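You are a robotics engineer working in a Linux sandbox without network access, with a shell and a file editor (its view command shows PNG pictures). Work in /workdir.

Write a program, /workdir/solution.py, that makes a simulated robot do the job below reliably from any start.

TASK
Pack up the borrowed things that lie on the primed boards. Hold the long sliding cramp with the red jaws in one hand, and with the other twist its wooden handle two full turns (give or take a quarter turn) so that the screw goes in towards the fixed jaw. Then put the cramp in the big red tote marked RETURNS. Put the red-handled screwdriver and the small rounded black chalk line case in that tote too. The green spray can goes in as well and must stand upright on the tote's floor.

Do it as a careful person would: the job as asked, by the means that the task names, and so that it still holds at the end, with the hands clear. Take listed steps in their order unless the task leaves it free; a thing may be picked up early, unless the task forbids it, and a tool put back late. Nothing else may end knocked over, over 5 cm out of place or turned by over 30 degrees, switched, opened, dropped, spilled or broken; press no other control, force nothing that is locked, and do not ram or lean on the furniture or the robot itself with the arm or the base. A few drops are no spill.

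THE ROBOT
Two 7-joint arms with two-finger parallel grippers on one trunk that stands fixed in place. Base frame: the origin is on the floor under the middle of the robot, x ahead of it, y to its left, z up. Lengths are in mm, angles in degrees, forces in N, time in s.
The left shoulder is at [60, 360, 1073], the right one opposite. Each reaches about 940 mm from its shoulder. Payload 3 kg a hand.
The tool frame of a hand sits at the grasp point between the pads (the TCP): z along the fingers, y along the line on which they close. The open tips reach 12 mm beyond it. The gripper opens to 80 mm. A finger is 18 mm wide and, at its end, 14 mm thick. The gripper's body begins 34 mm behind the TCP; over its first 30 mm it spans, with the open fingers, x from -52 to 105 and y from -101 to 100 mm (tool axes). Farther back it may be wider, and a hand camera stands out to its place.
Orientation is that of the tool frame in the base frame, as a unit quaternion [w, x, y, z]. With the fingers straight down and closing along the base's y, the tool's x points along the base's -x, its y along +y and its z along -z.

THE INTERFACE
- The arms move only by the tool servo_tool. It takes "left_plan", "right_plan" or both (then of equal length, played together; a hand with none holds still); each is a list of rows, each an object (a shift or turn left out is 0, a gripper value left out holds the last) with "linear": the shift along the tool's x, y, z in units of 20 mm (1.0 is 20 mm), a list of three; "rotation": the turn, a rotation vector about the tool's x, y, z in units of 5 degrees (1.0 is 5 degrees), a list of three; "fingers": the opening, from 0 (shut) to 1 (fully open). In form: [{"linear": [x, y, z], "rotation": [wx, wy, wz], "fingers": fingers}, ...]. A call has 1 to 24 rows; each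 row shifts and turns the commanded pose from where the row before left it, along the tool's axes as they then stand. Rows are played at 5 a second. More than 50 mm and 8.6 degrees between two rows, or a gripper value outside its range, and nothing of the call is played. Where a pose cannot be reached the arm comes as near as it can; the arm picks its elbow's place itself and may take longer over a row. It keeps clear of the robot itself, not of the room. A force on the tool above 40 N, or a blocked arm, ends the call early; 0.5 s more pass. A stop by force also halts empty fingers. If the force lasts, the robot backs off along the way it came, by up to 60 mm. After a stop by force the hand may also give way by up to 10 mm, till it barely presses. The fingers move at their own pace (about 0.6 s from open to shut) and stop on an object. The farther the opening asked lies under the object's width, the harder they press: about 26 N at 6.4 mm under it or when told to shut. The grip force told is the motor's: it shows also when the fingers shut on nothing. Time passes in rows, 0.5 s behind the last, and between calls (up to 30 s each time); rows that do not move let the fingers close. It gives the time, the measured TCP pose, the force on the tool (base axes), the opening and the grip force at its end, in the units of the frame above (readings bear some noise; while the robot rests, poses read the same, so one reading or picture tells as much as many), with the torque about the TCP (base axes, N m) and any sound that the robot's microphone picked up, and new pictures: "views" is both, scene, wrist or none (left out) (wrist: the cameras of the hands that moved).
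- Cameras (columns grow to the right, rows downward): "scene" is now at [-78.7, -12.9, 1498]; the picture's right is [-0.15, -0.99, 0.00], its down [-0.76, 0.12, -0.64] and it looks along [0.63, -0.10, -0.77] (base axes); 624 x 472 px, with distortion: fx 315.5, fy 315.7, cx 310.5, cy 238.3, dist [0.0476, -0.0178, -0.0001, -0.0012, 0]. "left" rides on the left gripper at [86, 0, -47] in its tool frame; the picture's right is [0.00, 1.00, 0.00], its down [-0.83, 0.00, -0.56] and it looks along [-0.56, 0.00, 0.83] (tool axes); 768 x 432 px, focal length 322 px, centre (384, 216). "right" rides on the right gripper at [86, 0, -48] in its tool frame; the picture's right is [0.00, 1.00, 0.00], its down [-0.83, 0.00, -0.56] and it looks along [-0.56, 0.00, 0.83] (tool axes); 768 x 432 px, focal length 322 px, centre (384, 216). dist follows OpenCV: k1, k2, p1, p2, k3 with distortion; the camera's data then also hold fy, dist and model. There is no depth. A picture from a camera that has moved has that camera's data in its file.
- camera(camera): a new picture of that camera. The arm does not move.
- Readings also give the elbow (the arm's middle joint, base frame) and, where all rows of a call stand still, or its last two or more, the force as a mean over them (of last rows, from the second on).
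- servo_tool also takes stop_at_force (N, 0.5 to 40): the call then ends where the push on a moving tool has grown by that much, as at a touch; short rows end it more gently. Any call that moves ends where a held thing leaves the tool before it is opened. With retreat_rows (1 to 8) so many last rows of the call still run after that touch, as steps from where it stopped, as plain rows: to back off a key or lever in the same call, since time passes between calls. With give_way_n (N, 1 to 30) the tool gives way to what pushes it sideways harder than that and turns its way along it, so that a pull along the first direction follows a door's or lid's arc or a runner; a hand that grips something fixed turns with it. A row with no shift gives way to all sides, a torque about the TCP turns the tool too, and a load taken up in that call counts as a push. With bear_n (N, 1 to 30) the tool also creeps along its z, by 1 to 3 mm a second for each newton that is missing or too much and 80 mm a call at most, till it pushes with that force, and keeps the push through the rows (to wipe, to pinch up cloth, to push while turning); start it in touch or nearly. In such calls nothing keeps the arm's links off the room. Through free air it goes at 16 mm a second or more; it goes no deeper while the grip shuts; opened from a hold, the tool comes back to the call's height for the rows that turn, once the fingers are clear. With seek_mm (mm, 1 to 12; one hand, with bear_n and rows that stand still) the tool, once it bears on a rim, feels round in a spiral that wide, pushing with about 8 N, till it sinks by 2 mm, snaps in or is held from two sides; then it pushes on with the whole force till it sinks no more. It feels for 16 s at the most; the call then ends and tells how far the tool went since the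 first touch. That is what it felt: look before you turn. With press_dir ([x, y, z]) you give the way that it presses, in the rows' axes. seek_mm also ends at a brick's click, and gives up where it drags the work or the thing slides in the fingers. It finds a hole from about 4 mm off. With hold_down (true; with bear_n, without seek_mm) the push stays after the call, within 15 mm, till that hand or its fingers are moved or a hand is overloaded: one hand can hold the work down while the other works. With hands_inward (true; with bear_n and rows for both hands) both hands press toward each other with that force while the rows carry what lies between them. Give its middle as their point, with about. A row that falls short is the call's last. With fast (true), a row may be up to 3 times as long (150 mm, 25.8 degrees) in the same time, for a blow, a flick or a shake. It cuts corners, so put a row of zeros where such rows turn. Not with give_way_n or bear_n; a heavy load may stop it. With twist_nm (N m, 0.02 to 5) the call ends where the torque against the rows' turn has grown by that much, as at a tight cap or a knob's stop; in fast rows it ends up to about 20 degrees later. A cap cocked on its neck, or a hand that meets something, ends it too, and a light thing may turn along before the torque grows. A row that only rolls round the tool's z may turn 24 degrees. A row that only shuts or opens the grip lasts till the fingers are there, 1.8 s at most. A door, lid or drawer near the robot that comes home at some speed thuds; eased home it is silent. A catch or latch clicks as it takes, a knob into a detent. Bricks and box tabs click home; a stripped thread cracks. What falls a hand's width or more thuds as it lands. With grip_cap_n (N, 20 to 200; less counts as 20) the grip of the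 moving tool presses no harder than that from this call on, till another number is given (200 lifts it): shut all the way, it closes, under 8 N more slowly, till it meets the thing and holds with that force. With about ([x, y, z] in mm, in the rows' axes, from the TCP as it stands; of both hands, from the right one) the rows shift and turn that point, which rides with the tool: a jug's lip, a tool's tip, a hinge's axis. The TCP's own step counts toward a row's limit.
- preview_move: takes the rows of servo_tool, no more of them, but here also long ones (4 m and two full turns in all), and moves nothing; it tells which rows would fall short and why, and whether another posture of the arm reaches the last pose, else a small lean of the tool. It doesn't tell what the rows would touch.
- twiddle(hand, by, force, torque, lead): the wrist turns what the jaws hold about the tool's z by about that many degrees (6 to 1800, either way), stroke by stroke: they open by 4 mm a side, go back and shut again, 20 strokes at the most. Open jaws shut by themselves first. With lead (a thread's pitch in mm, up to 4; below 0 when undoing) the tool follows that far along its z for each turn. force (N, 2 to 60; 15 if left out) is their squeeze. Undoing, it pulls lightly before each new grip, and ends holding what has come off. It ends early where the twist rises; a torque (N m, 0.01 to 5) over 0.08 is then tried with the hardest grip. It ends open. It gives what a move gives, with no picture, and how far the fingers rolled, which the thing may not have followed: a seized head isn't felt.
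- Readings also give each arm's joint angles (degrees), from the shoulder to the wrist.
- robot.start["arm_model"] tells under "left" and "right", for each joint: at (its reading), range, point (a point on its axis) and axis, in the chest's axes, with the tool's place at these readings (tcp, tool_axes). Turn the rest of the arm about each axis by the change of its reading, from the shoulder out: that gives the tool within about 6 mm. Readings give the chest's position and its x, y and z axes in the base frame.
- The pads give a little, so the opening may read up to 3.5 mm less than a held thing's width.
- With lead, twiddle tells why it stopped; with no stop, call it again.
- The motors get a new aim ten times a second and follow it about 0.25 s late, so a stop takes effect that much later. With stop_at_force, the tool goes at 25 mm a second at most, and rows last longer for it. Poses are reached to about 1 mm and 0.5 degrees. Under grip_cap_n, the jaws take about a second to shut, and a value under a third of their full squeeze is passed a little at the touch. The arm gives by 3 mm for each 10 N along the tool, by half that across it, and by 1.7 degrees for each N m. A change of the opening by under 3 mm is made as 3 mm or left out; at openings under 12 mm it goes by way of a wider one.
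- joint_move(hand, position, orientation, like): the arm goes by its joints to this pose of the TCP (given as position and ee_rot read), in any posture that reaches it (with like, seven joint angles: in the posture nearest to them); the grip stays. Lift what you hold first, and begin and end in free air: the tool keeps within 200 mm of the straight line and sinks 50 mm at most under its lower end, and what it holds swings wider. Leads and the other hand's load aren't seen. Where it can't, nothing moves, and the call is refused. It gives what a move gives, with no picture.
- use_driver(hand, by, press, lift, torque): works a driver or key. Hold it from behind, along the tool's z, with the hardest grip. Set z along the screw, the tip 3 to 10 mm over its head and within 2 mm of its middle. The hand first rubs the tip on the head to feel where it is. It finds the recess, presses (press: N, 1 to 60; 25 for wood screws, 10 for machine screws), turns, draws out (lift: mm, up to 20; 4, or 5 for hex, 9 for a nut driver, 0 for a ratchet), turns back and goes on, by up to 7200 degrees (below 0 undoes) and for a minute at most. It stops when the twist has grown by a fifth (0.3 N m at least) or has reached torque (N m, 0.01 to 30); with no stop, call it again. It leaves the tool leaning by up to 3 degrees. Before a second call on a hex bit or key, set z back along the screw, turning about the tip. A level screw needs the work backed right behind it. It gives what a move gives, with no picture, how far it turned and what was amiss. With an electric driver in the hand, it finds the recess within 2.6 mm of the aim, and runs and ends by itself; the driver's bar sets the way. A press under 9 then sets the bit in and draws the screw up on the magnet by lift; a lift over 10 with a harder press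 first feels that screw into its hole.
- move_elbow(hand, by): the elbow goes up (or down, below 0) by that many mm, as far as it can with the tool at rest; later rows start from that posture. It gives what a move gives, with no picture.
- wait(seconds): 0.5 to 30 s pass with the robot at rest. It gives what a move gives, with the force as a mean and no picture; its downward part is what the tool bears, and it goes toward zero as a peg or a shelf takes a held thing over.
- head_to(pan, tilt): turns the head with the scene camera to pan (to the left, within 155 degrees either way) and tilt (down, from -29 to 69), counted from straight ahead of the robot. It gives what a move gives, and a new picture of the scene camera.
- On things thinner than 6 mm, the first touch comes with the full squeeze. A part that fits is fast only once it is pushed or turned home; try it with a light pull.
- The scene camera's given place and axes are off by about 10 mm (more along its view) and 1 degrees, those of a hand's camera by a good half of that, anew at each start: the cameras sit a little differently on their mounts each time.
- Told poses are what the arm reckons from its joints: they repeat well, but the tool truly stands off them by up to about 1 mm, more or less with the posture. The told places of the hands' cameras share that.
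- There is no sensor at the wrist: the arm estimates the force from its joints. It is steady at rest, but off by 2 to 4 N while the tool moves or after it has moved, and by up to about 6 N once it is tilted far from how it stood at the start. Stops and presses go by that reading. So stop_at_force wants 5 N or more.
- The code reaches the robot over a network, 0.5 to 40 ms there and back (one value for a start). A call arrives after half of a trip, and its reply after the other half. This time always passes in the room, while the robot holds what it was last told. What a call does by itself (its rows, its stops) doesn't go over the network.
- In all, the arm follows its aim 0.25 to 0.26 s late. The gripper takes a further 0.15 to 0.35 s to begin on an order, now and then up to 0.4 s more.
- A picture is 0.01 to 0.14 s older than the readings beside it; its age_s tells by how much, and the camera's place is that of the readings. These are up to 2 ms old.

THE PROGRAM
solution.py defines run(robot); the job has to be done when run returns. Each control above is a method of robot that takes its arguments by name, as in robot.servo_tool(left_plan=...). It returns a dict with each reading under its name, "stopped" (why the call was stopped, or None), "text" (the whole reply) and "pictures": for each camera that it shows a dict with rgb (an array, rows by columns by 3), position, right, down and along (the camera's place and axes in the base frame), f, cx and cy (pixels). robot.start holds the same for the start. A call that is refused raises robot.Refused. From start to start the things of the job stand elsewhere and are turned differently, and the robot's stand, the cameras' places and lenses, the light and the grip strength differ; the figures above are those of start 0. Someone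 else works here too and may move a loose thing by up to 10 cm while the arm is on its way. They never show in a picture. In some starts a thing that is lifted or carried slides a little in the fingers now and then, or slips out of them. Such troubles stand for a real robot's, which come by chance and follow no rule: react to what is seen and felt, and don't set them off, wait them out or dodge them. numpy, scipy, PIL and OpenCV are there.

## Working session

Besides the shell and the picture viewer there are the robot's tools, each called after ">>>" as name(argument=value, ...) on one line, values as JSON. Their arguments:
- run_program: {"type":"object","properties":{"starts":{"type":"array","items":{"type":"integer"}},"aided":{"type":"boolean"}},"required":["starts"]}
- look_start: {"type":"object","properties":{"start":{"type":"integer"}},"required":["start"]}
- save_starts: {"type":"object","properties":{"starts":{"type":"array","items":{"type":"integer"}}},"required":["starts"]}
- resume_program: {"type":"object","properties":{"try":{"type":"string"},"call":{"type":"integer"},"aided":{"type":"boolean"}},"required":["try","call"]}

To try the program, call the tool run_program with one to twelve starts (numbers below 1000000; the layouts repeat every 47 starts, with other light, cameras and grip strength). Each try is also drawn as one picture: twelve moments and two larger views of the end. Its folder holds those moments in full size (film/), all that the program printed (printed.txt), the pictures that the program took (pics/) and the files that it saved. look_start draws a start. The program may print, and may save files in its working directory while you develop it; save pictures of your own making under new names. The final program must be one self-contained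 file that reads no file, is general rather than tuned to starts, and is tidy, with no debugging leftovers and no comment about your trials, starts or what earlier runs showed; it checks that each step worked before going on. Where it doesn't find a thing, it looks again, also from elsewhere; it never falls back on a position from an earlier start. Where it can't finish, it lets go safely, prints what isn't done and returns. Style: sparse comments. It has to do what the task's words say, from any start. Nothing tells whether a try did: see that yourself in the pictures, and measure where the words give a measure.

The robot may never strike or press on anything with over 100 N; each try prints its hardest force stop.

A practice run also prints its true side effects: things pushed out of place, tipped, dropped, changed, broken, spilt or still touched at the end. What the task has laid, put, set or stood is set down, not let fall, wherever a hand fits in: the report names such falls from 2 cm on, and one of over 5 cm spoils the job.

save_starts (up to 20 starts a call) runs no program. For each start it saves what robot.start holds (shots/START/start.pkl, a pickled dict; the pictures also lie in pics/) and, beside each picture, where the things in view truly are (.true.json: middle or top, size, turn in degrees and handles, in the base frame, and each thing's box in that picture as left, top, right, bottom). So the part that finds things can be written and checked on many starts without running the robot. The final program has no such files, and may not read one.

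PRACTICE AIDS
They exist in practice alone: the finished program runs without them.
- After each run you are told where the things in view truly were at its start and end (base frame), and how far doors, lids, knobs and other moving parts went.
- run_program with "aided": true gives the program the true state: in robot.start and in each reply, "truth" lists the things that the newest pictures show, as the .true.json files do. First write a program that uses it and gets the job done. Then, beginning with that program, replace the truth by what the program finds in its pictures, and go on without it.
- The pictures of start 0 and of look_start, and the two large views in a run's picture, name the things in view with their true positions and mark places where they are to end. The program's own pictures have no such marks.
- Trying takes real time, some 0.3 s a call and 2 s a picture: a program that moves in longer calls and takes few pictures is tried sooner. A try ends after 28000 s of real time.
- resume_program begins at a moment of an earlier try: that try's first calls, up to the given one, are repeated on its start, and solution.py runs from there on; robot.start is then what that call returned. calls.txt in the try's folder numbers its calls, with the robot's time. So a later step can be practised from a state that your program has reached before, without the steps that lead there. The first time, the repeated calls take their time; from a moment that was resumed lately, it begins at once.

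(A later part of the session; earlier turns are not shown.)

```bash
cd /workdir && cat src/a_geometry* src/b_things*
```

```text
"""Screw the cramp's handle in by two turns, then pack the borrowed things in the RETURNS tote.

Poses are 4x4 matrices in the base frame (mm, degrees); most helpers also take stacks of them.
"""
from collections import namedtuple
from contextlib import suppress
from functools import partial

import cv2
import numpy as np
from numpy.linalg import inv, norm
from scipy.spatial import KDTree
from scipy.spatial.distance import cdist
from scipy.spatial.transform import Rotation

X, Y, Z = np.eye(3)
DOWN = np.diag([-1.0, 1.0, -1.0, 1.0])
BOARD = 812.0
HANDS = ('right', 'left')
OTHER = {'left': 'right', 'right': 'left'}
rng = np.random.default_rng(0)


class Setback(Exception):
    """A step did not work out and has to be tried afresh."""


class Impasse(Setback):
    """No way was found to do a step."""


class Blocked(Impasse):
    """No hand gets at a thing where it lies."""


# ---------------------------------------------------------------- geometry

def frame(axes, origin):
    pose = np.eye(4)
    pose[:3, :3], pose[:3, 3] = np.transpose(axes), origin
    return pose


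def shift(x=0.0, y=0.0, z=0.0):
    offset = np.stack(np.broadcast_arrays(x, y, z), -1)
    pose = np.tile(np.eye(4), offset.shape[:-1] + (1, 1))
    pose[..., :3, 3] = offset
    return pose


def spin(vector):
    vector = np.asarray(vector, float)
    pose = np.tile(np.eye(4), vector.shape[:-1] + (1, 1))
    turned = Rotation.from_rotvec(vector.reshape(-1, 3), degrees=True).as_matrix()
    pose[..., :3, :3] = turned.reshape(vector.shape + (3,))
    return pose


def turn(axis, degrees):
    return spin(np.asarray(degrees, float)[..., None] * axis)


def rotation_of(pose):
    """Rotation vector in degrees."""
    r = pose[..., :3, :3]
    skew = (r - r.swapaxes(-1, -2))[..., [2, 0, 1], [1, 2, 0]] / 2
    sine = norm(skew, axis=-1, keepdims=True) + 1e-12
    cosine = (np.trace(r, axis1=-2, axis2=-1)[..., None] - 1) / 2
    return skew / sine * np.degrees(np.arctan2(sine, cosine))


def heading(pose):
    return np.degrees(np.arctan2(pose[1, 0], pose[0, 0]))


def twist_of(pose):
    """The part of its turn that is about z, in degrees."""
    return np.degrees(np.arctan2(pose[..., 1, 0] - pose[..., 0, 1], pose[..., 0, 0] + pose[..., 1, 1]))


def between(at, corners):
    """Points along a line through the corners, which are numbered from 0."""
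    count = corners.shape[-2]
    return np.array([np.interp(at, range(count), corner) for corner in np.eye(count)]).T @ corners


def carried(pose, points):
    return points @ pose[..., :3, :3].swapaxes(-1, -2) + pose[..., None, :3, 3]


def carried_balls(pose, balls):
    centres = carried(pose, balls[:, :3])
    radii = np.broadcast_to(balls[:, 3:], centres.shape[:-1] + (1,))
    return np.concatenate([centres, radii], -1)


def grid(*axes):
    return [values.ravel() for values in np.meshgrid(*axes, indexing='ij')]


def box_gap(balls, boxes):
    """Least distance from a set of balls (x, y, z, radius) to boxes (pose, half sizes)."""
    least = np.full(balls.shape[:-1], 999.0)
    centres = balls[..., :3].reshape(-1, 3).T
    for pose, half in boxes:
        over = np.abs(pose[:3, :3].T @ (centres - pose[:3, 3:])) - np.reshape(half, (3, 1))
        distance = np.sqrt((over.clip(0) ** 2).sum(0)) + over.max(0).clip(max=0)
        least = np.minimum(least, distance.reshape(least.shape))
    return (least - balls[..., 3]).min(-1)


def turned_on_the_spot(poses, degrees):
    return poses @ spin(degrees[..., None] * poses[..., 2, :3])


def gap_from_above(balls, others):
    """Least distance that the balls keep from the others as they come straight down."""
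    offset = balls[..., :, None, :3] - others[:, :3]
    offset[..., 2] = (offset[..., 2] - balls[..., :, None, 3]).clip(0)
    return (norm(offset, axis=-1) - balls[..., :, None, 3] - others[:, 3]).min((-1, -2))


def ball_gap(a, b):
    square = ((a[..., :, None, :3] ** 2).sum(-1) + (b[..., None, :, :3] ** 2).sum(-1)
              - 2 * a[..., :3] @ b[..., :3].swapaxes(-1, -2))
    return (np.sqrt(square.clip(0)) - a[..., :, None, 3] - b[..., None, :, 3]).min((-1, -2))


# ---------------------------------------------------------------- the things

# Where fingers may close. The hand may tilt about the line of closing, or lean along it.
Site = namedtuple('Site', 'point closing width tilts cost leans', defaults=(0, (0,)))


class Part:
    """A convex piece of one colour; core and ring hold a few points inside and around it."""

    def __init__(self, colour, points):
        self.colour, self.points = colour, points
        low, high = points.min(0), points.max(0)
        half = (high - low) / 2
        inset = np.minimum(half, np.where(half < 0.7 * half.max(), 20, 12))
        self.core = (low + high) / 2 + np.unique(np.stack(grid(*[(-1, 0, 1)] * 3), 1) * (half - inset), axis=0)
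        around = np.delete(np.stack(grid((-1, 0, 1), (-1, 0, 1), [0]), 1), 4, 0)
        self.ring = (low + high) / 2 + around * (half + 12 + half[2] / 2) if half.min() < 50 else np.empty((0, 3))


def block(colour, xs, ys, zs):
    sides = [np.linspace(low, high, 2 + int((high - low) / 90)) for low, high in (xs, ys, zs)]
    return Part(colour, np.stack(grid(*sides), 1))


def lathe(colour, profile, axis=0, centre=(0, 0, 0)):
    angle = np.radians(np.arange(0, 360, 15))
    rings = [np.c_[np.full(len(angle), at), r * np.cos(angle), r * np.sin(angle)] for at, r in profile]
    return Part(colour, np.roll(np.vstack(rings), axis, 1) + centre)


def pebble(colour, half, radius):
    up, around = np.radians(grid(np.arange(11.25, 90, 22.5), np.arange(11.25, 90, 22.5)))
    corner = np.subtract(half, radius) + radius * np.c_[
        np.cos(up) * np.cos(around), np.cos(up) * np.sin(around), np.sin(up)]
    signs = np.stack(grid((-1, 1), (-1, 1), (-1, 1)), 1)
    return Part(colour, (signs[:, None] * corner).reshape(-1, 3))


class Thing:
    """A rigid thing made of convex parts, its origin in its middle."""
    stances = [(np.eye(4), range(0, 360, 10))]  # how it may lie, and the headings to try
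    spread = (7, 7, 2, 1, 1, 7)  # of a first guess: shifts, then turns
    tumbled = (8, 8, 8, 6, 6, 8)  # of a guess after it may have fallen
    seating = (5, 5, 0.5, 0.3, 0.3, 4)  # of a pose that lies flat on the boards
    slants = (0,), (0,)  # the pitches and rolls at which it may be set down
    cruise = 35  # how high it is carried over the boards
    slender = True  # so that it may lean on something
    axis = np.zeros(3)  # about which it is round

    def __init__(self, name, parts):
        self.name, self.parts = name, parts
        self.labels = [part for part in parts if part.colour == 'pale']  # too faint to measure by
        self.marked = [part for part in parts if part.colour and part not in self.labels]
        self.coloured = [part for part in self.marked if part.colour != 'steel']
        self.points = np.vstack([part.points for part in parts])
        self.height = -self.points[:, 2].min()
        self.pose, self.sunk = None, 0  # how much higher a hand has to come from, as for a thing in the tote
        self.shapes, balls = [], []
        for part in parts:
            low, high = part.points.min(0), part.points.max(0)
            middle, half = (low + high) / 2, (high - low) / 2
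            self.shapes.append((shift(*middle), half))
            radius = np.sort(half)[1]
            reach = np.eye(3)[half.argmax()] * (half.max() - radius)
            count = 1 + int(np.ceil(2 * norm(reach) / max(radius, 10)))
            balls += [[*(middle + k * reach), radius] for k in np.linspace(-1, 1, count)]
        self.balls = np.array(balls)

    def boxes(self):
        return [(self.pose @ place, half) for place, half in self.shapes]

    def opening(self, width):
        """How far the fingers open to take it where it is that wide."""
        return min(width + (18 if self.sunk else 32), 80)

    def bottom(self):
        return carried(self.pose, self.points)[:, 2].min()

    def ground(self, point):
        """The height of what it lies on, below a point of its own."""
        if abs(self.pose[2, 2]) < 0.99:
            return self.bottom()
        return carried(self.pose, np.array([[*point[:2], 0]]))[0, 2] - self.height

    def stance(self):
        """The stance nearest to how it is turned now, on a floor at height 0."""
        nearest = max((stance for stance, _ in self.stances), key=lambda stance: stance[2, :3] @ self.pose[2, :3])
        return shift(z=-carried(nearest, self.points)[:, 2].min()) @ nearest

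    def unrolled(self, pose):
        """The same place, turned about its axis to be as near as may be to lying in its last stance."""
        poses = pose @ turn(self.axis, np.arange(0, 360, 3))
        return poses[(poses[:, 2, :3] @ self.stances[-1][0][2, :3]).argmax()]

    def seated(self):
        """The pose, laid flat on the boards."""
        stance = self.stance()
        return shift(*self.pose[:2, 3], BOARD) @ turn(Z, heading(self.pose @ inv(stance))) @ stance

    def distance(self, pose):
        """How far its coloured parts are from where they are at that pose."""
        points = np.vstack([part.core for part in self.coloured])
        return norm(carried(self.pose, points)[:, None] - carried(pose, points), axis=2).min(1).max()


class Cramp(Thing):
    """x runs from the fixed jaw to the handle, y from the screw to the bar."""
    stances = [(turn(X, over), range(0, 360, 3)) for over in (0, 180)]
    spread = (7, 7, 2, 1, 2, 3)
    tumbled = (8, 8, 7, 6, 3, 3)
    seating = (5, 5, 1.5, 1, 2, 2)
    cruise = 80
    HOLD = (-36, 30)  # on the bar, beside the point of balance
    ENDS = ((-189.5, 160), (204, -210))  # along x: an end of the bare bar, and what stays down when that is lifted
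    HANDLE = (148, -28, 0)
    PITCH = 2.0
    RAISE = 22

    def __init__(self):
        axis = (0, -28, 0)
        self.handle = lathe('wood', [(91, 7), (140, 10.4), (163, 10.2), (170.5, 5.3)], centre=axis)
        self.jaw = block('red', (49.5, 71.5), (-42, 42), (-10.3, 10.3))
        super().__init__('cramp', [
            self.handle,
            self.jaw,
            block('red', (-210, -189.5), (-42, 42), (-10.3, 10.3)),
            block('steel', (-190, 204), (21, 39), (-4, 4)),
            block(None, (204, 210.5), (18, 42), (-6, 6)),
            lathe(None, [(20, 8.5), (31, 8.5), (90, 5)], centre=axis)])

    def face(self):
        """1, or -1 when it is upside down."""
        return np.sign(self.pose[2, 2])

    def on_edge(self):
        return abs(self.pose[2, 1]) > 0.35 and abs(self.pose[2, 0]) < 0.3

    def facing(self, poses):
        """The poses or, when it is upside down, their mirror images in the x-z plane."""
        return np.diag([1, self.face(), 1, 1]) @ poses @ np.diag([1, 1, self.face(), 1])

    def sites(self):
        return [Site((*self.HOLD, -4 * self.face()), Y, 18, (0, 10, 20, 28))]

    def end_sites(self, end):
        return [Site((end - np.sign(end) * inset, 30, -2 * self.face()), Y, 18, tilts)
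                for inset, tilts in ((16, (0, 15)), (21, (30,)), (26, (42,)))]

    def rake_sites(self):
        return [Site((at, 30, -4 * self.face()), Y, 18, (0, 20, 35)) for at in (-30, -5)]

    def rake_faces(self):
        """Where it can push a thing, along the x of each of these poses."""
        return inv(self.facing(turn(Y, [0, -9, -18]) @ shift(189.5, 24)))

    def screw_in(self, degrees):
        self.handle.points[:, 0] -= self.PITCH * degrees / 360

    def wanted_rise(self):
        """How much higher the middle of the bar has to be for a deep grip."""
        return max(BOARD + self.RAISE - carried(self.pose, np.array([[*self.HOLD, 0]]))[0, 2], 0)

    def tipped(self, pivot, swivel):
        """The pose, swivelled about the pivot and tipped up for a deep grip."""
        hinge = shift(pivot, 0, -self.height * self.face())
        pitch = self.face() * np.degrees(self.wanted_rise() / (pivot - self.HOLD[0]))
        return self.pose @ hinge @ turn(Z, swivel) @ turn(Y, pitch) @ inv(hinge)


class Screwdriver(Thing):
    """x runs from the handle to the tip."""
    slants = (0, 4, 8, 12, 16, 20, 22, 24), (0, -12, 12)  # its shaft may have to rest on the cramp
    axis = X

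    def __init__(self):
        super().__init__('screwdriver', [
            lathe('scarlet', [(-117, 6.6), (-107, 12.7), (-70, 12.6), (-18, 8.2)]),
            lathe('steel', [(-18, 2.5), (117, 2.5)])])

    def sites(self):
        return [Site((at, 0, 0), Y, 25, (0, 15, 30, 45), cost) for at, cost in ((-55, 0), (-68, 0.4))]

    def rake_sites(self):
        return [Site((at, 0, 0), Y, 25, (0, 30, 45, 55), cost) for at, cost in ((-68, 0), (-92, 0.5))]

    def rake_faces(self):
        return shift(78) @ turn(Z, [-90, 90, -90, 90]) @ turn(Y, [0, 0, -10, -10])


class ChalkLine(Thing):
    stances = [(np.eye(4), range(0, 180, 20))]
    spread = (7, 7, 2, 1, 1, 15)
    tumbled = (8, 8, 8, 4, 4, 15)
    slants = (0, -10, 10, -22, 22), (0,)
    slender = False

    def __init__(self):
        super().__init__('chalk line', [pebble('black', (34.5, 19.3, 22.5), 14.6)])

    def sites(self):
        tilts = (0, 15, 30, 40, 50, 58)
        askew = [Site((0, 0, -6), turn(Z, by)[:3, 1], 40, tilts, abs(by) / 20) for by in (0, -15, 15)]
        return askew + [Site((0, 0, -6), X, 70, tilts, 1.2)]


class Can(Thing):
    stances = [(np.eye(4), [0]), (turn(Y, 90), range(0, 360, 15))]
    axis = Z

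    def __init__(self):
        super().__init__('spray can', [
            lathe('green', [(8.5, 27.8), (89.7, 26.5)], axis=2),
            lathe('pale', [(-90, 28), (8.5, 28)], axis=2)])

    def sites(self):
        if not self.upright():
            return [Site((0, 0, at), self.across(), 56, tilts, abs(at) / 30, (0, -12, 12, -23, 23))
                    for at, tilts in ((-50, (30,)), (-20, (0, 15)), (0, (0, 15)), (20, (0, 15)), (50, (30,)))]
        return [Site((0, 0, 90 - depth), turn(Z, by)[:3, 1], 56, tilts) for by in range(0, 180, 15)
                for depth, tilts in ((29, (0,)), (22, (20,)), (19, (35,)), (17, (50, 65, 80)))]

    def across(self):
        return np.cross(self.pose[2, :3], Z)

    def upright(self):
        return self.pose[2, 2] > 0.9

    def standing_up(self):
        """Poses that tip it up onto its foot, within the place where it lies."""
        level = np.cross(self.pose[:3, 2], Z)
        level /= norm(level)
        angles = np.linspace(0, np.degrees(np.arccos(self.pose[2, 2])), 7)
        poses = shift(*self.pose[:3, 3]) @ turn(level, angles) @ inv(shift(*self.pose[:3, 3])) @ self.pose
        return shift(z=self.bottom() - carried(poses, self.points)[..., 2].min(1)) @ poses


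class Tote(Thing):
    stances = [(np.eye(4), range(0, 180, 15))]
    spread = tumbled = (14, 14, 1, 0.1, 0.1, 4)
    seating = (5, 5, 0.5, 0.1, 0.1, 1.5)
    slender = False
    INNER = np.array([176.0, 156.0])
    FLOOR, RIM = -96.0, 100.0

    def __init__(self):
        foot, rim = pebble(None, (179, 158.5, 9), 9).points, pebble(None, (182, 162, 9), 9).points
        corners = np.vstack([foot * (1, 1, 0) - 100 * Z, rim * (1, 1, 0) + 99 * Z])
        walls = block(None, (-176, 176), (-156, 156), (-99, 99)).points
        super().__init__('tote', [Part('brick', np.vstack([np.unique(corners, axis=0), walls]))])
        self.shapes = ([(shift(x=side * 179), (3, 162, 100)) for side in (-1, 1)]
                       + [(shift(y=side * 159), (182, 3, 100)) for side in (-1, 1)])

    def holds(self, thing):
        points = carried(inv(self.pose) @ thing.pose, thing.points)
        return (np.abs(points[:, :2]) < self.INNER + 12).all() and points[:, 2].max() < self.RIM


PADS = [Part('black', np.array([[x, side * y, z] for x in (-6.5, 7.7) for y, z in (
    (39.3, -6.5), (48 + x / 10, -6.5), (39.3, 10.5), (50, 10.5))])) for side in (-1, 1)]
```

```bash
cd /workdir && cat src/c_vision* src/d_arm*
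```

```text
# ---------------------------------------------------------------- seeing

Edges = namedtuple('Edges', 'slopes misses found noise reach share')
Fit = namedtuple('Fit', 'poses covariance seen match')  # how many whole outlines showed, and what share matched
DRIFT = (2, 2, 0.4, 0.2, 0.2, 1.5)


def sample(image, pixels):
    return np.concatenate([cv2.remap(image, chunk, None, cv2.INTER_LINEAR, borderMode=cv2.BORDER_REPLICATE)
                           for chunk in np.array_split(pixels.astype(np.float32), 1 + len(pixels) // 30000)])


def hidden(eye, points, boxes, balls):
    """Which of the points lie behind a box or a ball."""
    rays, centres = points - eye, balls[:, :3] - eye
    along = rays @ centres.T
    square = (rays ** 2).sum(1)[:, None]
    nearest = (along / square).clip(0, 1)
    covered = ((centres ** 2).sum(1) - 2 * nearest * along + nearest ** 2 * square < balls[:, 3] ** 2).any(1)
    for pose, half in boxes:
        origin, directions = (eye - pose[:3, 3]) @ pose[:3, :3], rays @ pose[:3, :3] + 1e-9
        low, high = (-origin - half) / directions, (half - origin) / directions
        covered |= np.minimum(low, high).max(1).clip(0) < np.maximum(low, high).min(1).clip(max=1)
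    return covered


class Camera:
    """pose is how far the camera sits from where it is told to be; white is the boards' colour in it."""

    def __init__(self, name):
        self.name, self.pose, self.white = name, np.eye(4), None


class View:
    """A picture as maps that are about 1 on a part of each colour and 0 on the boards."""

    def __init__(self, camera, picture, robot_balls, fingers=None):
        self.camera, self.robot_balls, self.fingers = camera, robot_balls, fingers
        self.told = frame([picture['right'], picture['down'], picture['along']], picture['position'])
        self.focal, self.centre = picture['f'], np.array([picture['cx'], picture['cy']])
        rgb = np.asarray(picture['rgb'], np.float32)
        if picture.get('dist') is not None:
            lens, ideal = (np.array([[self.focal, 0, picture['cx']], [0, fy, picture['cy']], [0, 0, 1]])
                           for fy in (picture['fy'], self.focal))
            rgb = cv2.undistort(rgb, lens, np.array(picture['dist']), None, ideal)
        self.rgb = cv2.GaussianBlur(rgb, (0, 0), 0.6) + 6
        self.size = np.array(rgb.shape[1::-1])
        if camera.white is None:
            x, y = grid(np.arange(400, 1000, 15), np.arange(-300, 700, 15))
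            pixels, inside = self.project(np.c_[x, y, np.full(len(x), BOARD)])
            colours = sample(self.rgb, pixels[None, inside])[0]
            camera.white = np.median(colours[colours[:, 1] > 0.75 * np.percentile(colours[:, 1], 85)], 0)
        r, g, b = np.log(self.rgb / camera.white).transpose(2, 0, 1)
        yellow = g - b
        red = r - g - 0.65 * yellow  # the same in daylight and lamplight
        plain = (2 - np.abs(red) / 0.2).clip(0, 1)
        self.shades = {'brick': red / 0.4, 'red': red / 0.6, 'scarlet': red / 0.95, 'green': -red / 0.65,
                       'wood': plain * yellow / 0.42, 'black': plain * -g / 1.3, 'pale': (b - r) / 0.35}

    def eye(self):
        return self.told @ self.camera.pose

    def project(self, points, eye=None):
        """Pixels, and which of them are in the picture."""
        local = carried(inv(self.eye() if eye is None else eye), points)
        pixels = self.focal * local[..., :2] / local[..., 2:].clip(1) + self.centre
        return pixels, (local[..., 2] > 25) & ((pixels > 3) & (pixels < self.size - 4)).all(-1)

    def contrast(self, part, poses, boxes):
        """For each pose, how much more of its colour is on the part than around it."""
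        points, count = carried(poses, np.vstack([part.core, part.ring])), len(part.core)
        pixels, shown = self.project(points)
        shade = sample(self.shades[part.colour], pixels).clip(0, 1.2 if len(part.ring) else 0.8)
        around = (shade * shown)[:, count:].sum(1) / shown[:, count:].sum(1).clip(1)
        contrast = ((shade - around[:, None] - 0.2) * shown)[:, :count].mean(1)
        return contrast * ~hidden(self.eye()[:3, 3], points[:, count // 2], boxes, self.robot_balls)

    def blobs(self, part, heights):
        """Places at these heights where a patch of the part's colour and about its size is seen."""
        eye, places = self.eye(), []
        area = np.sort(np.ptp(part.points, axis=0))[1:].prod()
        for level in (0.45, 0.8):
            mask = cv2.morphologyEx((self.shades[part.colour] > level).view(np.uint8), cv2.MORPH_OPEN, np.ones((2, 2)))
            _, _, stats, middles = cv2.connectedComponentsWithStats(mask, connectivity=4)
            rays = np.c_[(middles[1:] - self.centre) / self.focal, np.ones(len(middles) - 1)] @ eye[:3, :3].T
            depth = (np.reshape(heights, (-1, 1)) - eye[2, 3]) / rays[:, 2].clip(max=-1e-3)
            share = stats[1:, cv2.CC_STAT_AREA] * (depth / self.focal) ** 2 / area
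            places.append((eye[:3, 3] + depth[..., None] * rays)[(depth > 0) & (share > 0.15) & (share < 3.5)])
        places = np.vstack(places)
        return places[(places[:, 0] > 120) & (places[:, 0] < 1200) & (np.abs(places[:, 1]) < 900)]

    def outline(self, part, pose, eye):
        """Points round the part's silhouette, with their outward directions in the picture."""
        corners = part.points[carried(inv(eye) @ pose, part.points)[:, 2] > 25]
        if len(corners) < 4:
            return np.empty((0, 3)), np.empty((0, 2))
        pixels = self.project(carried(pose, corners), eye)[0]
        hull = cv2.convexHull(pixels.astype(np.float32), returnPoints=False).ravel()
        after = np.roll(hull, -1)
        sides = pixels[after] - pixels[hull]
        lengths = norm(sides, axis=1) + 1e-6
        ends = np.cumsum(lengths)
        count = int(np.clip(ends[-1] / 3, 12, 90))
        at = (np.arange(count) + 0.5) * ends[-1] / count
        i = np.searchsorted(ends, at)
        back = ((ends[i] - at) / lengths[i])[:, None]
        return back * corners[hull[i]] + (1 - back) * corners[after[i]], sides[i, ::-1] * (1, -1) / lengths[i, None]

    def steps(self, colour, pixels, normals, reach):
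        """How far out from each pixel the colour ends, and whether it does."""
        offsets = np.arange(-int(2 * reach) - 4, int(2 * reach) + 5) / 2
        lines = pixels[:, None] + offsets[:, None] * normals[:, None]
        rgb = sample(self.rgb, lines)
        change = norm(rgb[:, 2:] - rgb[:, :-2], axis=2)
        if colour == 'steel':
            gate = 4 * change[:, 3:-3] / rgb[:, 4:-4].sum(2) ** 0.5 / 20
        else:
            shade = sample(self.shades[colour], lines)
            beyond = shade if colour == 'black' else np.maximum.accumulate(shade[:, ::-1], 1)[:, ::-1]
            gate = (shade[:, :-8] - beyond[:, 8:]).clip(0, 0.8) * (4 * shade[:, :-8] - 1).clip(0, 1)
        top = (gate * np.sqrt(change[:, 3:-3]) * np.exp(-(offsets[4:-4] / reach) ** 2 / 2)).argmax(1)
        rows, around = np.arange(len(top)), top[:, None] + np.arange(1, 6)
        weights = change[rows[:, None], around] ** 3 + 1e-6
        return (offsets[around + 1] * weights).sum(1) / weights.sum(1), gate[rows, top] > 0.25

    def edges(self, part, pose, eye, boxes, covariance, narrowing):
        """Matches the silhouette to the picture; slopes are by shifts and turns of the part and of the camera."""
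        points, normals = self.outline(part, pose, eye)
        whole = len(points)
        pixels, keep = self.project(carried(pose, points), eye)
        if boxes is not None and keep.any():
            keep &= ~hidden(eye[:3, 3], carried(pose, points), boxes, self.robot_balls)
        if keep.sum() < 4:
            return None
        points, normals, pixels = points[keep], normals[keep], pixels[keep]
        relative = inv(eye) @ pose
        local = carried(relative, points)
        scale = self.focal / local[:, 2:]
        slope = scale * np.c_[normals, -(normals * local[:, :2]).sum(1) / local[:, 2]]
        own = slope @ relative[:3, :3]
        slopes = np.hstack([own, np.radians(np.cross(points, own)), -slope, -np.radians(np.cross(local, slope))])
        doubt = np.sqrt(((slopes @ covariance) * slopes).sum(1).mean())
        reach = np.clip(2.5 * doubt * narrowing, max(2.0, 1.5 * np.median(scale)), 50)
        if part.colour == 'steel' and narrowing > 0.2:
            return None
        misses, found = self.steps(part.colour, pixels, normals, reach)
        noise = np.hypot(0.4, 0.4 * scale[:, 0]) * max(1, len(points) / 10) ** 0.5
        return Edges(slopes, misses, found, noise * (3 if part.colour == 'steel' else 1), reach, len(points) / whole)


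class Eyes:
    """Keeps the poses of the things and the cameras' mounts, with a Kalman filter over them all."""

    def __init__(self, rig, things):
        self.rig, self.things = rig, things
        self.cameras = {name: Camera(name) for name in ('scene', *HANDS)}
        self.slots = {body: np.arange(6) + 6 * i for i, body in enumerate([*self.cameras.values(), *things])}
        spread = np.ones(6 * len(self.slots))
        spread[:18] = 7, 7, 13, 0.8, 0.8, 0.8, *(4, 4, 7.5, 0.45, 0.45, 0.45) * 2
        self.covariance = np.diag(spread ** 2)

    def view(self, name):
        rig = self.rig
        rig.call('camera', camera=name)
        balls = []
        for hand in HANDS:
            fingers = finger_balls(rig.width(hand))
            balls.append(carried_balls(rig.tool(hand), fingers * (1, 1, 1, 1.25)) if hand == name
                         else rig.arms[hand].balls(rig.joints(hand), np.vstack([PALM, fingers])))
        fingers = rig.tool(name) if name in HANDS and rig.width(name) > 79 else None
        return View(self.cameras[name], rig.state['pictures'][name], np.vstack(balls), fingers)

    def boxes(self, but):
        return [box for thing in self.things if thing is not but and thing.pose is not None for box in thing.boxes()]

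    def doubting(self, thing, spread, afresh=True):
        """The covariance with this spread for the thing, instead of or on top of what it had."""
        covariance, slot = self.covariance.copy(), self.slots[thing]
        if afresh:
            covariance[slot] = covariance[:, slot] = 0
        covariance[slot, slot] += np.square(spread)
        return covariance

    def fit(self, views, guesses, covariance, pads=()):
        """Moves the guessed poses and the cameras until the silhouettes match; nothing is kept yet."""
        starts = {body: guesses.get(body, body.pose) for body in self.slots}
        boxes = {thing: self.boxes(thing) for thing in guesses}
        prior, state = inv(covariance), np.zeros(len(covariance))

        def pose_of(body):
            change = state[self.slots[body]]
            return starts[body] @ shift(*change[:3]) @ spin(change[3:])

        for narrowing in (1, 0.6, 0.35, 0.2, 0.1, 0):
            matches, poses = [], {thing: pose_of(thing) for thing in guesses}
            seen, found = dict.fromkeys(guesses, 0.0), dict.fromkeys(guesses, 0.0)
            for view in views:
                eye, mount = view.told @ pose_of(view.camera), self.slots[view.camera]
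                for thing in guesses:
                    slots = np.r_[self.slots[thing], mount]
                    for part in thing.marked:
                        edges = view.edges(part, poses[thing], eye, boxes[thing], covariance[np.ix_(slots, slots)], narrowing)
                        if edges:
                            matches.append((slots, edges))
                            share = edges.share / len(thing.marked)
                            seen[thing] += share
                            found[thing] += share * (edges.found & (np.abs(edges.misses) < 0.8 * edges.reach)).mean()
                for part in pads if view.fingers is not None else ():
                    spread = np.pad(covariance[np.ix_(mount, mount)], (6, 0))
                    edges = view.edges(part, view.fingers, eye, None, spread, narrowing)
                    if edges:
                        matches.append((mount, edges._replace(slopes=edges.slopes[:, 6:])))
            step = np.zeros_like(state)
            for strictness in (1, 2, 3):
                information, pull = prior.copy(), -prior @ state
                for slots, edges in matches:
                    left = edges.misses - edges.slopes @ step[slots]
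                    weights = edges.found / edges.noise ** 2 / (1 + (strictness * left / edges.reach) ** 2) ** 2
                    information[np.ix_(slots, slots)] += edges.slopes.T * weights @ edges.slopes
                    pull[slots] += edges.slopes.T * weights @ edges.misses
                step = np.linalg.solve(information, pull)
            state += step
        poses = {body: pose_of(body) for body in starts if starts[body] is not None}
        return Fit(poses, inv(information), seen, {thing: found[thing] / max(seen[thing], 0.1) for thing in seen})

    def keep(self, fit):
        self.covariance = fit.covariance
        for body, pose in fit.poses.items():
            body.pose = pose

    def sift(self, thing, views, poses, jostle, sizes):
        """The few poses at which the thing's colours show best, after jostling them by ever less."""
        boxes = self.boxes(thing)
        for size in (0, *sizes):
            if not poses:
                break
            tries = np.concatenate([poses, *jostle(np.array(poses), size)]) if size else np.array(poses)
            merit = np.zeros(len(tries))
            for view in views:
                for part in thing.coloured + thing.labels:
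                    merit += view.contrast(part, tries, boxes)
            merit[box_gap(carried_balls(tries, thing.balls), boxes) < -0.7 * thing.balls[:, 3].min()] = 0
            poses, least = [], max(0.1, 0.4 * merit.max())
            while len(poses) < (4 if size == sizes[-1] else 8) and merit.max() > least:
                pose = tries[merit.argmax()]
                poses.append(pose)
                merit[(norm(tries[:, :3, 3] - pose[:3, 3], axis=1) < 25) & (tries[:, :3, 0] @ pose[:3, 0] > 0.9)] = 0
        return poses

    def guesses(self, thing, views, stances=1):
        """The likeliest poses of the thing in each of its first stances, going by patches of its colours."""
        def jostle(poses, size):
            x, y, yaw = rng.normal(size=(3, 60, 1)) * np.reshape((wide, wide, thing.spread[5]), (3, 1, 1)) * size
            return shift(x, y) @ turned_on_the_spot(poses, yaw)

        wide, likeliest = max(6, 0.1 * np.ptp(thing.points[:, 1])), []
        for resting, yaws in thing.stances[:stances]:
            poses, height = [], -carried(resting, thing.points)[:, 2].min()
            for part in thing.coloured:
                middle = carried(resting, part.core).mean(0)
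                places = np.vstack([view.blobs(part, BOARD + height + middle[2]) for view in views])
                places = places[np.unique(places // 8, axis=0, return_index=True)[1]]
                turns = turn(Z, yaws) @ shift(*-middle) @ resting
                poses += list((shift(*places.T)[:, None] @ turns).reshape(-1, 4, 4))
            likeliest += self.sift(thing, views, poses, jostle, (1.5, 0.7, 0.3))
        return likeliest

    def wild_guesses(self, thing, views):
        """The same for a thing that may lean or perch in any way, from where several views see one patch."""
        def jostle(poses, size):
            hubs = shift(*rng.choice([part.core.mean(0) for part in thing.coloured], 150).T)
            offsets, vectors = rng.normal(size=(2, 150, 3)) * size
            return poses @ (hubs @ shift(*offsets.T) @ spin(vectors * thing.tumbled[3:] / 3) @ inv(hubs))[:, None]

        poses, turns = [], spin(Rotation.random(1500, rng).as_rotvec(degrees=True))
        for part in thing.coloured:
            sightings = [view.blobs(part, BOARD + np.arange(0, 240, 8)) for view in views]
            places = np.vstack(sightings)
            votes = sum(np.exp(-(KDTree(seen).query(places)[0] / 12) ** 2) for seen in sightings if len(seen))
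            for _ in range(4):
                if np.max(votes) > 1.5:
                    place = places[votes.argmax()]
                    votes[norm(places - place, axis=1) < 40] = 0
                    tries = shift(*place) @ turns @ shift(*-part.core.mean(0))
                    poses += list(tries[carried(tries, thing.balls[:, :3])[..., 2].min(1) > BOARD - 30])
        return [thing.unrolled(pose) for pose in self.sift(thing, views, poses, jostle, (7, 5, 4, 3, 2, 1.5, 1))]

    def search(self, thing, views, poses, spread):
        """The best fit from these poses, if any is convincing."""
        def merit(fit):
            labels = sum(view.contrast(part, fit.poses[thing][None], [])[0] for view in views for part in thing.labels)
            return fit.seen[thing] * (fit.match[thing] - 0.5) + labels / 4

        covariance = self.doubting(thing, spread)
        fits = [self.fit(views, {thing: pose}, covariance) for pose in poses if pose is not None]
        fits = [fit for fit in fits if fit.match[thing] > 0.62 and fit.seen[thing] > min(0.12 * len(views), 1)
                and carried(fit.poses[thing], thing.points)[:, 2].min() > BOARD - 50]
        return max(fits, key=merit, default=None)

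    def locate(self, things, views, tumbled):
        """Searches for each of the things, then fits them and the cameras all together."""
        before, last = self.covariance, {thing: thing.pose for thing in things}
        for thing in things:
            thing.pose = None
        self.keep(self.fit(views, {}, before, PADS))
        for thing in things:
            poses = self.guesses(thing, views, len(thing.stances) if tumbled else 1)
            fit = self.search(thing, views, [last[thing], *poses], thing.tumbled if tumbled else thing.spread)
            if tumbled and thing.slender and not fit:
                fit = self.search(thing, views, self.wild_guesses(thing, views), thing.tumbled)
            if fit:
                self.keep(fit)
        self.covariance, guesses = before, {}
        for thing in things:
            if thing.pose is not None:
                flat = not tumbled or abs(thing.pose[2, 2]) > 0.9 and thing.distance(thing.seated()) < 6
                guesses[thing] = thing.seated() if flat else thing.pose
                self.covariance = self.doubting(thing, thing.seating if flat else thing.tumbled)
        self.keep(self.fit(views, guesses, self.covariance, PADS))

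    def follow(self, thing, views, spread=DRIFT, drops=(0,)):
        """Corrects the pose, or one lower by a drop, by about that spread; tells whether the thing was seen there."""
        covariance = self.doubting(thing, spread, afresh=False)
        fits = {drop: self.fit(views, {thing: shift(z=-drop) @ thing.pose}, covariance) for drop in drops}
        fit = fits[max(drops, key=lambda drop: fits[drop].match[thing] - drop / 300)]
        if fit.match[thing] < 0.28:
            return False
        self.keep(fit)
        return True

    def has_moved(self, thing, views):
        here = self.fit(views, {thing: thing.pose}, self.doubting(thing, DRIFT, afresh=False))
        if here.seen[thing] < 0.3:
            return False
        if here.match[thing] > 0.7:
            return thing.distance(here.poses[thing]) > 25
        near = [pose for pose in self.guesses(thing, views) if norm(pose[:3, 3] - thing.pose[:3, 3]) < 140]
        there = self.search(thing, views, [thing.pose, *near], thing.spread)
        return bool(there) and there.match[thing] > here.match[thing] + 0.15 and thing.distance(there.poses[thing]) > 25

# ---------------------------------------------------------------- the arms

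PALM = np.array([[0, y, -55, 21] for y in range(-81, 82, 18)]
                + [[0, y, -84, 27] for y in (-76, -38, 0, 38, 76)]
                + [[90, 0, -60, 23], [60, 0, -78, 12], [-34, 0, -58, 21], [0, -65, -130, 27], [0, 65, -130, 27]]
                + [[0, 0, z, 48] for z in range(-135, -256, -30)], float)
# Back along the forearm from the wrist, aside, radius.
FOREARM = np.array([[0, 0, 58], [0, 40, 58], [0, 82, 56], [45, 95, 42], [80, 90, 38], [115, 82, 39],
                    [150, 68, 44], [185, 45, 54], [225, 5, 64], [280, 0, 66], [330, 0, 62]], float)


def finger_balls(opening):
    return np.array([[0, side * (opening / 2 + out), z, radius] for side in (-1, 1)
                     for out, z, radius in ((6, 3, 9), (8, -10, 10), (13, -24, 13))], float)


class Arm:
    """Kinematics of one arm, for stacks of joint angles."""

    def __init__(self, start, hand):
        model = start['arm_model'][hand]
        chest = frame(start['chest axes'], start['chest position'])
        self.zero = np.array(model['at'])
        self.low, self.high = np.array(model['range'], float).T
        self.low[[3, 5]] = 24, 20  # neither past full stretch nor folded onto the forearm
        self.points = carried(chest, np.array(model['point']))
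        self.axes = np.array(model['axis']) @ chest[:3, :3].T
        self.axes /= norm(self.axes, axis=1, keepdims=True)
        self.skews = np.array([np.cross(np.eye(3), axis) for axis in self.axes])
        self.tool = chest @ frame(model['tool_axes'], model['tcp'])
        self.tool[:3, :3] = Rotation.from_matrix(self.tool[:3, :3]).as_matrix()
        self.shoulder = self.points[0]
        self.side = self.axes[0, 2]
        self.parked = np.array([-25.0, -35, 0, 115, 0, 80, -25])

    def fk(self, q):
        """Tool poses, and a point on each joint's axis with that axis."""
        angle = np.radians(np.reshape(q, (-1, 7)) - self.zero)[..., None, None]
        turns = np.eye(3) + np.sin(angle) * self.skews + (1 - np.cos(angle)) * (self.skews @ self.skews)
        pose = np.tile(np.eye(4), (len(angle), 1, 1))
        points, axes = np.empty((2, len(angle), 7, 3))
        for i in range(7):
            points[:, i] = pose[:, :3, :3] @ self.points[i] + pose[:, :3, 3]
            axes[:, i] = pose[:, :3, :3] @ self.axes[i]
            pose[:, :3, :3] = pose[:, :3, :3] @ turns[:, i]
            pose[:, :3, 3] = points[:, i] - pose[:, :3, :3] @ self.points[i]
        return pose @ self.tool, points, axes

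    def ik(self, goal, q, steps, relax=False):
        """Least joint motion from q to the goals, as the servo makes it; relax also shuns the limits."""
        for step in range(steps + 1):
            tool, points, axes = self.fk(q)
            miss = goal[:, :3, 3] - tool[:, :3, 3]
            askew = rotation_of(goal[:, :3, :3] @ tool[:, :3, :3].swapaxes(1, 2))
            if step == steps:
                return q, norm(miss, axis=1) + 3 * norm(askew, axis=1)
            error = np.hstack([miss / 300, np.radians(askew)])
            columns = np.concatenate([np.cross(axes, tool[:, None, :3, 3] - points) / 300, axes], 2)
            rows = columns.swapaxes(1, 2)
            ease = np.zeros_like(q)
            if relax and step < steps - 6:
                ease = -0.3 * ((2 * q - self.high - self.low) / (self.high - self.low)) ** 7
                ease[:, 3] = 0
                error -= (rows @ ease[..., None])[..., 0]
            pull = np.linalg.solve(rows @ columns + 5e-4 * np.eye(6), error[..., None])
            change = ease + (columns @ pull)[..., 0]
            change /= np.maximum(1, np.abs(change).max(1, keepdims=True) / 0.4)
            q = np.clip(q + np.degrees(change), self.low, self.high)

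    def seeds(self, goal):
        """Five postures for each goal, with the elbow in different places."""
        offset = goal[:, :3, 3] - self.shoulder
        bearing = self.side * np.degrees(np.arctan2(offset[:, 1], offset[:, 0]))
        stretch = norm(offset, axis=1)[:, None]
        swivel = np.array([0, -35, 35, -70, 70]) + rng.uniform(-15, 15, (len(goal), 1))
        q = np.zeros((len(goal), 5, 7))
        q[..., 0], q[..., 2] = bearing[:, None] - 0.7 * swivel, swivel
        q[..., 1] = np.interp(stretch, (400, 900), (10, 60))
        q[..., 3] = np.interp(stretch, (400, 900), (135, 60))
        q[..., 4], q[..., 5] = -0.5 * swivel, 110
        q = q.reshape(-1, 7)
        tool, _, axes = self.fk(q)
        roll = twist_of(inv(tool) @ np.repeat(goal, 5, 0)) * np.sign((axes[:, 6] * tool[:, :3, 2]).sum(1))
        middle = (self.low[6] + self.high[6]) / 2
        q[:, 6] = (roll - middle + 180) % 360 - 180 + middle
        return np.clip(q, self.low, self.high)

    def in_reach(self, goal):
        shoulder = carried(inv(goal), self.shoulder[None])[..., 0, :]
        return np.hypot(shoulder[..., 2] + 207, np.hypot(shoulder[..., 0], shoulder[..., 1]) - 88) < 719

    def balls(self, q, at_tool):
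        """Balls that cover the arm, followed by the given ones that ride on the tool."""
        tool, points, axes = self.fk(q)
        elbow, wrist = points[:, 3:4], points[:, 4:5]
        back = axes[:, 4:5] * np.sign((axes[:, 4:5] * (elbow - wrist)).sum(2, keepdims=True))
        centres = np.concatenate([
            wrist + FOREARM[:, :1] * back + self.side * FOREARM[:, 1:2] * axes[:, 5:6],
            (wrist + carried(tool, -207 * Z[None])) / 2,
            elbow + [[-45], [45]] * axes[:, 3:4],
            self.shoulder + 0.75 * (points[:, 2:3] - self.shoulder)], 1)
        radii = np.broadcast_to(np.r_[FOREARM[:, 2], 56, 66, 66, 70][:, None], centres.shape[:2] + (1,))
        links = np.concatenate([centres, radii], 2)
        balls = np.concatenate([links, carried_balls(tool, at_tool)], 1)
        return balls.reshape(np.shape(q)[:-1] + balls.shape[1:])


class Rig:
    """The robot's controls, in terms of poses."""

    def __init__(self, robot):
        self.robot, self.state = robot, dict(robot.start)
        self.arms = {hand: Arm(robot.start, hand) for hand in HANDS}

    def call(self, control, **arguments):
        try:
            self.state.update(getattr(self.robot, control)(**arguments))
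        except self.robot.Refused as refusal:
            raise Setback(f'{control} was refused: {refusal}') from None
        return self.state['stopped']

    def tool(self, hand):
        axes = Rotation.from_quat(np.roll(self.state[f'{hand}_ee_rot'], -1)).as_matrix().T
        return frame(axes, self.state[f'{hand}_position'])

    def joints(self, hand):
        return np.array(self.state[f'{hand}_joint angles'])

    def width(self, hand):
        return self.state[f'{hand}_width']

    def force(self, hand):
        return np.array(self.state[f'{hand}_contact_force'])

    def play(self, hand, rows, **options):
        for first in range(0, len(rows), 24):
            stopped = self.call('servo_tool', **{f'{hand}_plan': rows[first:first + 24]}, **options)
            if stopped:
                return stopped
        return None

    def grip(self, hand, opening):
        if opening and abs(opening - self.width(hand)) <= 2:
            return None
        return self.play(hand, [{'fingers': min(opening / 80, 1.0)}])

    def line(self, hand, *goals, step=30.0, angle=7.6, opening=None, **options):
        """Straight through the goals; returns why it stopped short, if it did."""
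        rows, pose = [], self.tool(hand)
        for goal in goals:
            move = inv(pose) @ goal
            vector, offset = rotation_of(move), move[:3, 3]
            count = int(max(norm(offset) / step, norm(vector) / angle)) + 1
            for k in range(count):
                linear = offset @ spin(vector * k / count)[:3, :3] / count
                rows.append({'linear': (linear / 20).tolist(), 'rotation': (vector / count / 5).tolist()})
            pose = goal
        if opening is not None:
            rows[0]['fingers'] = opening / 80
        return self.play(hand, rows, **options)

    def swing(self, hand, q):
        """By the joints to this posture or, if that is refused, by the servo along the same way."""
        tools = self.arms[hand].fk(np.linspace(self.joints(hand), q, 9)[1:])[0]
        orientation = np.roll(Rotation.from_matrix(tools[-1, :3, :3]).as_quat(), 1)
        try:
            return self.call('joint_move', hand=hand, position=tools[-1, :3, 3].tolist(),
                             orientation=orientation.tolist(), like=q.tolist())
        except Setback:
            return self.line(hand, *tools)
```

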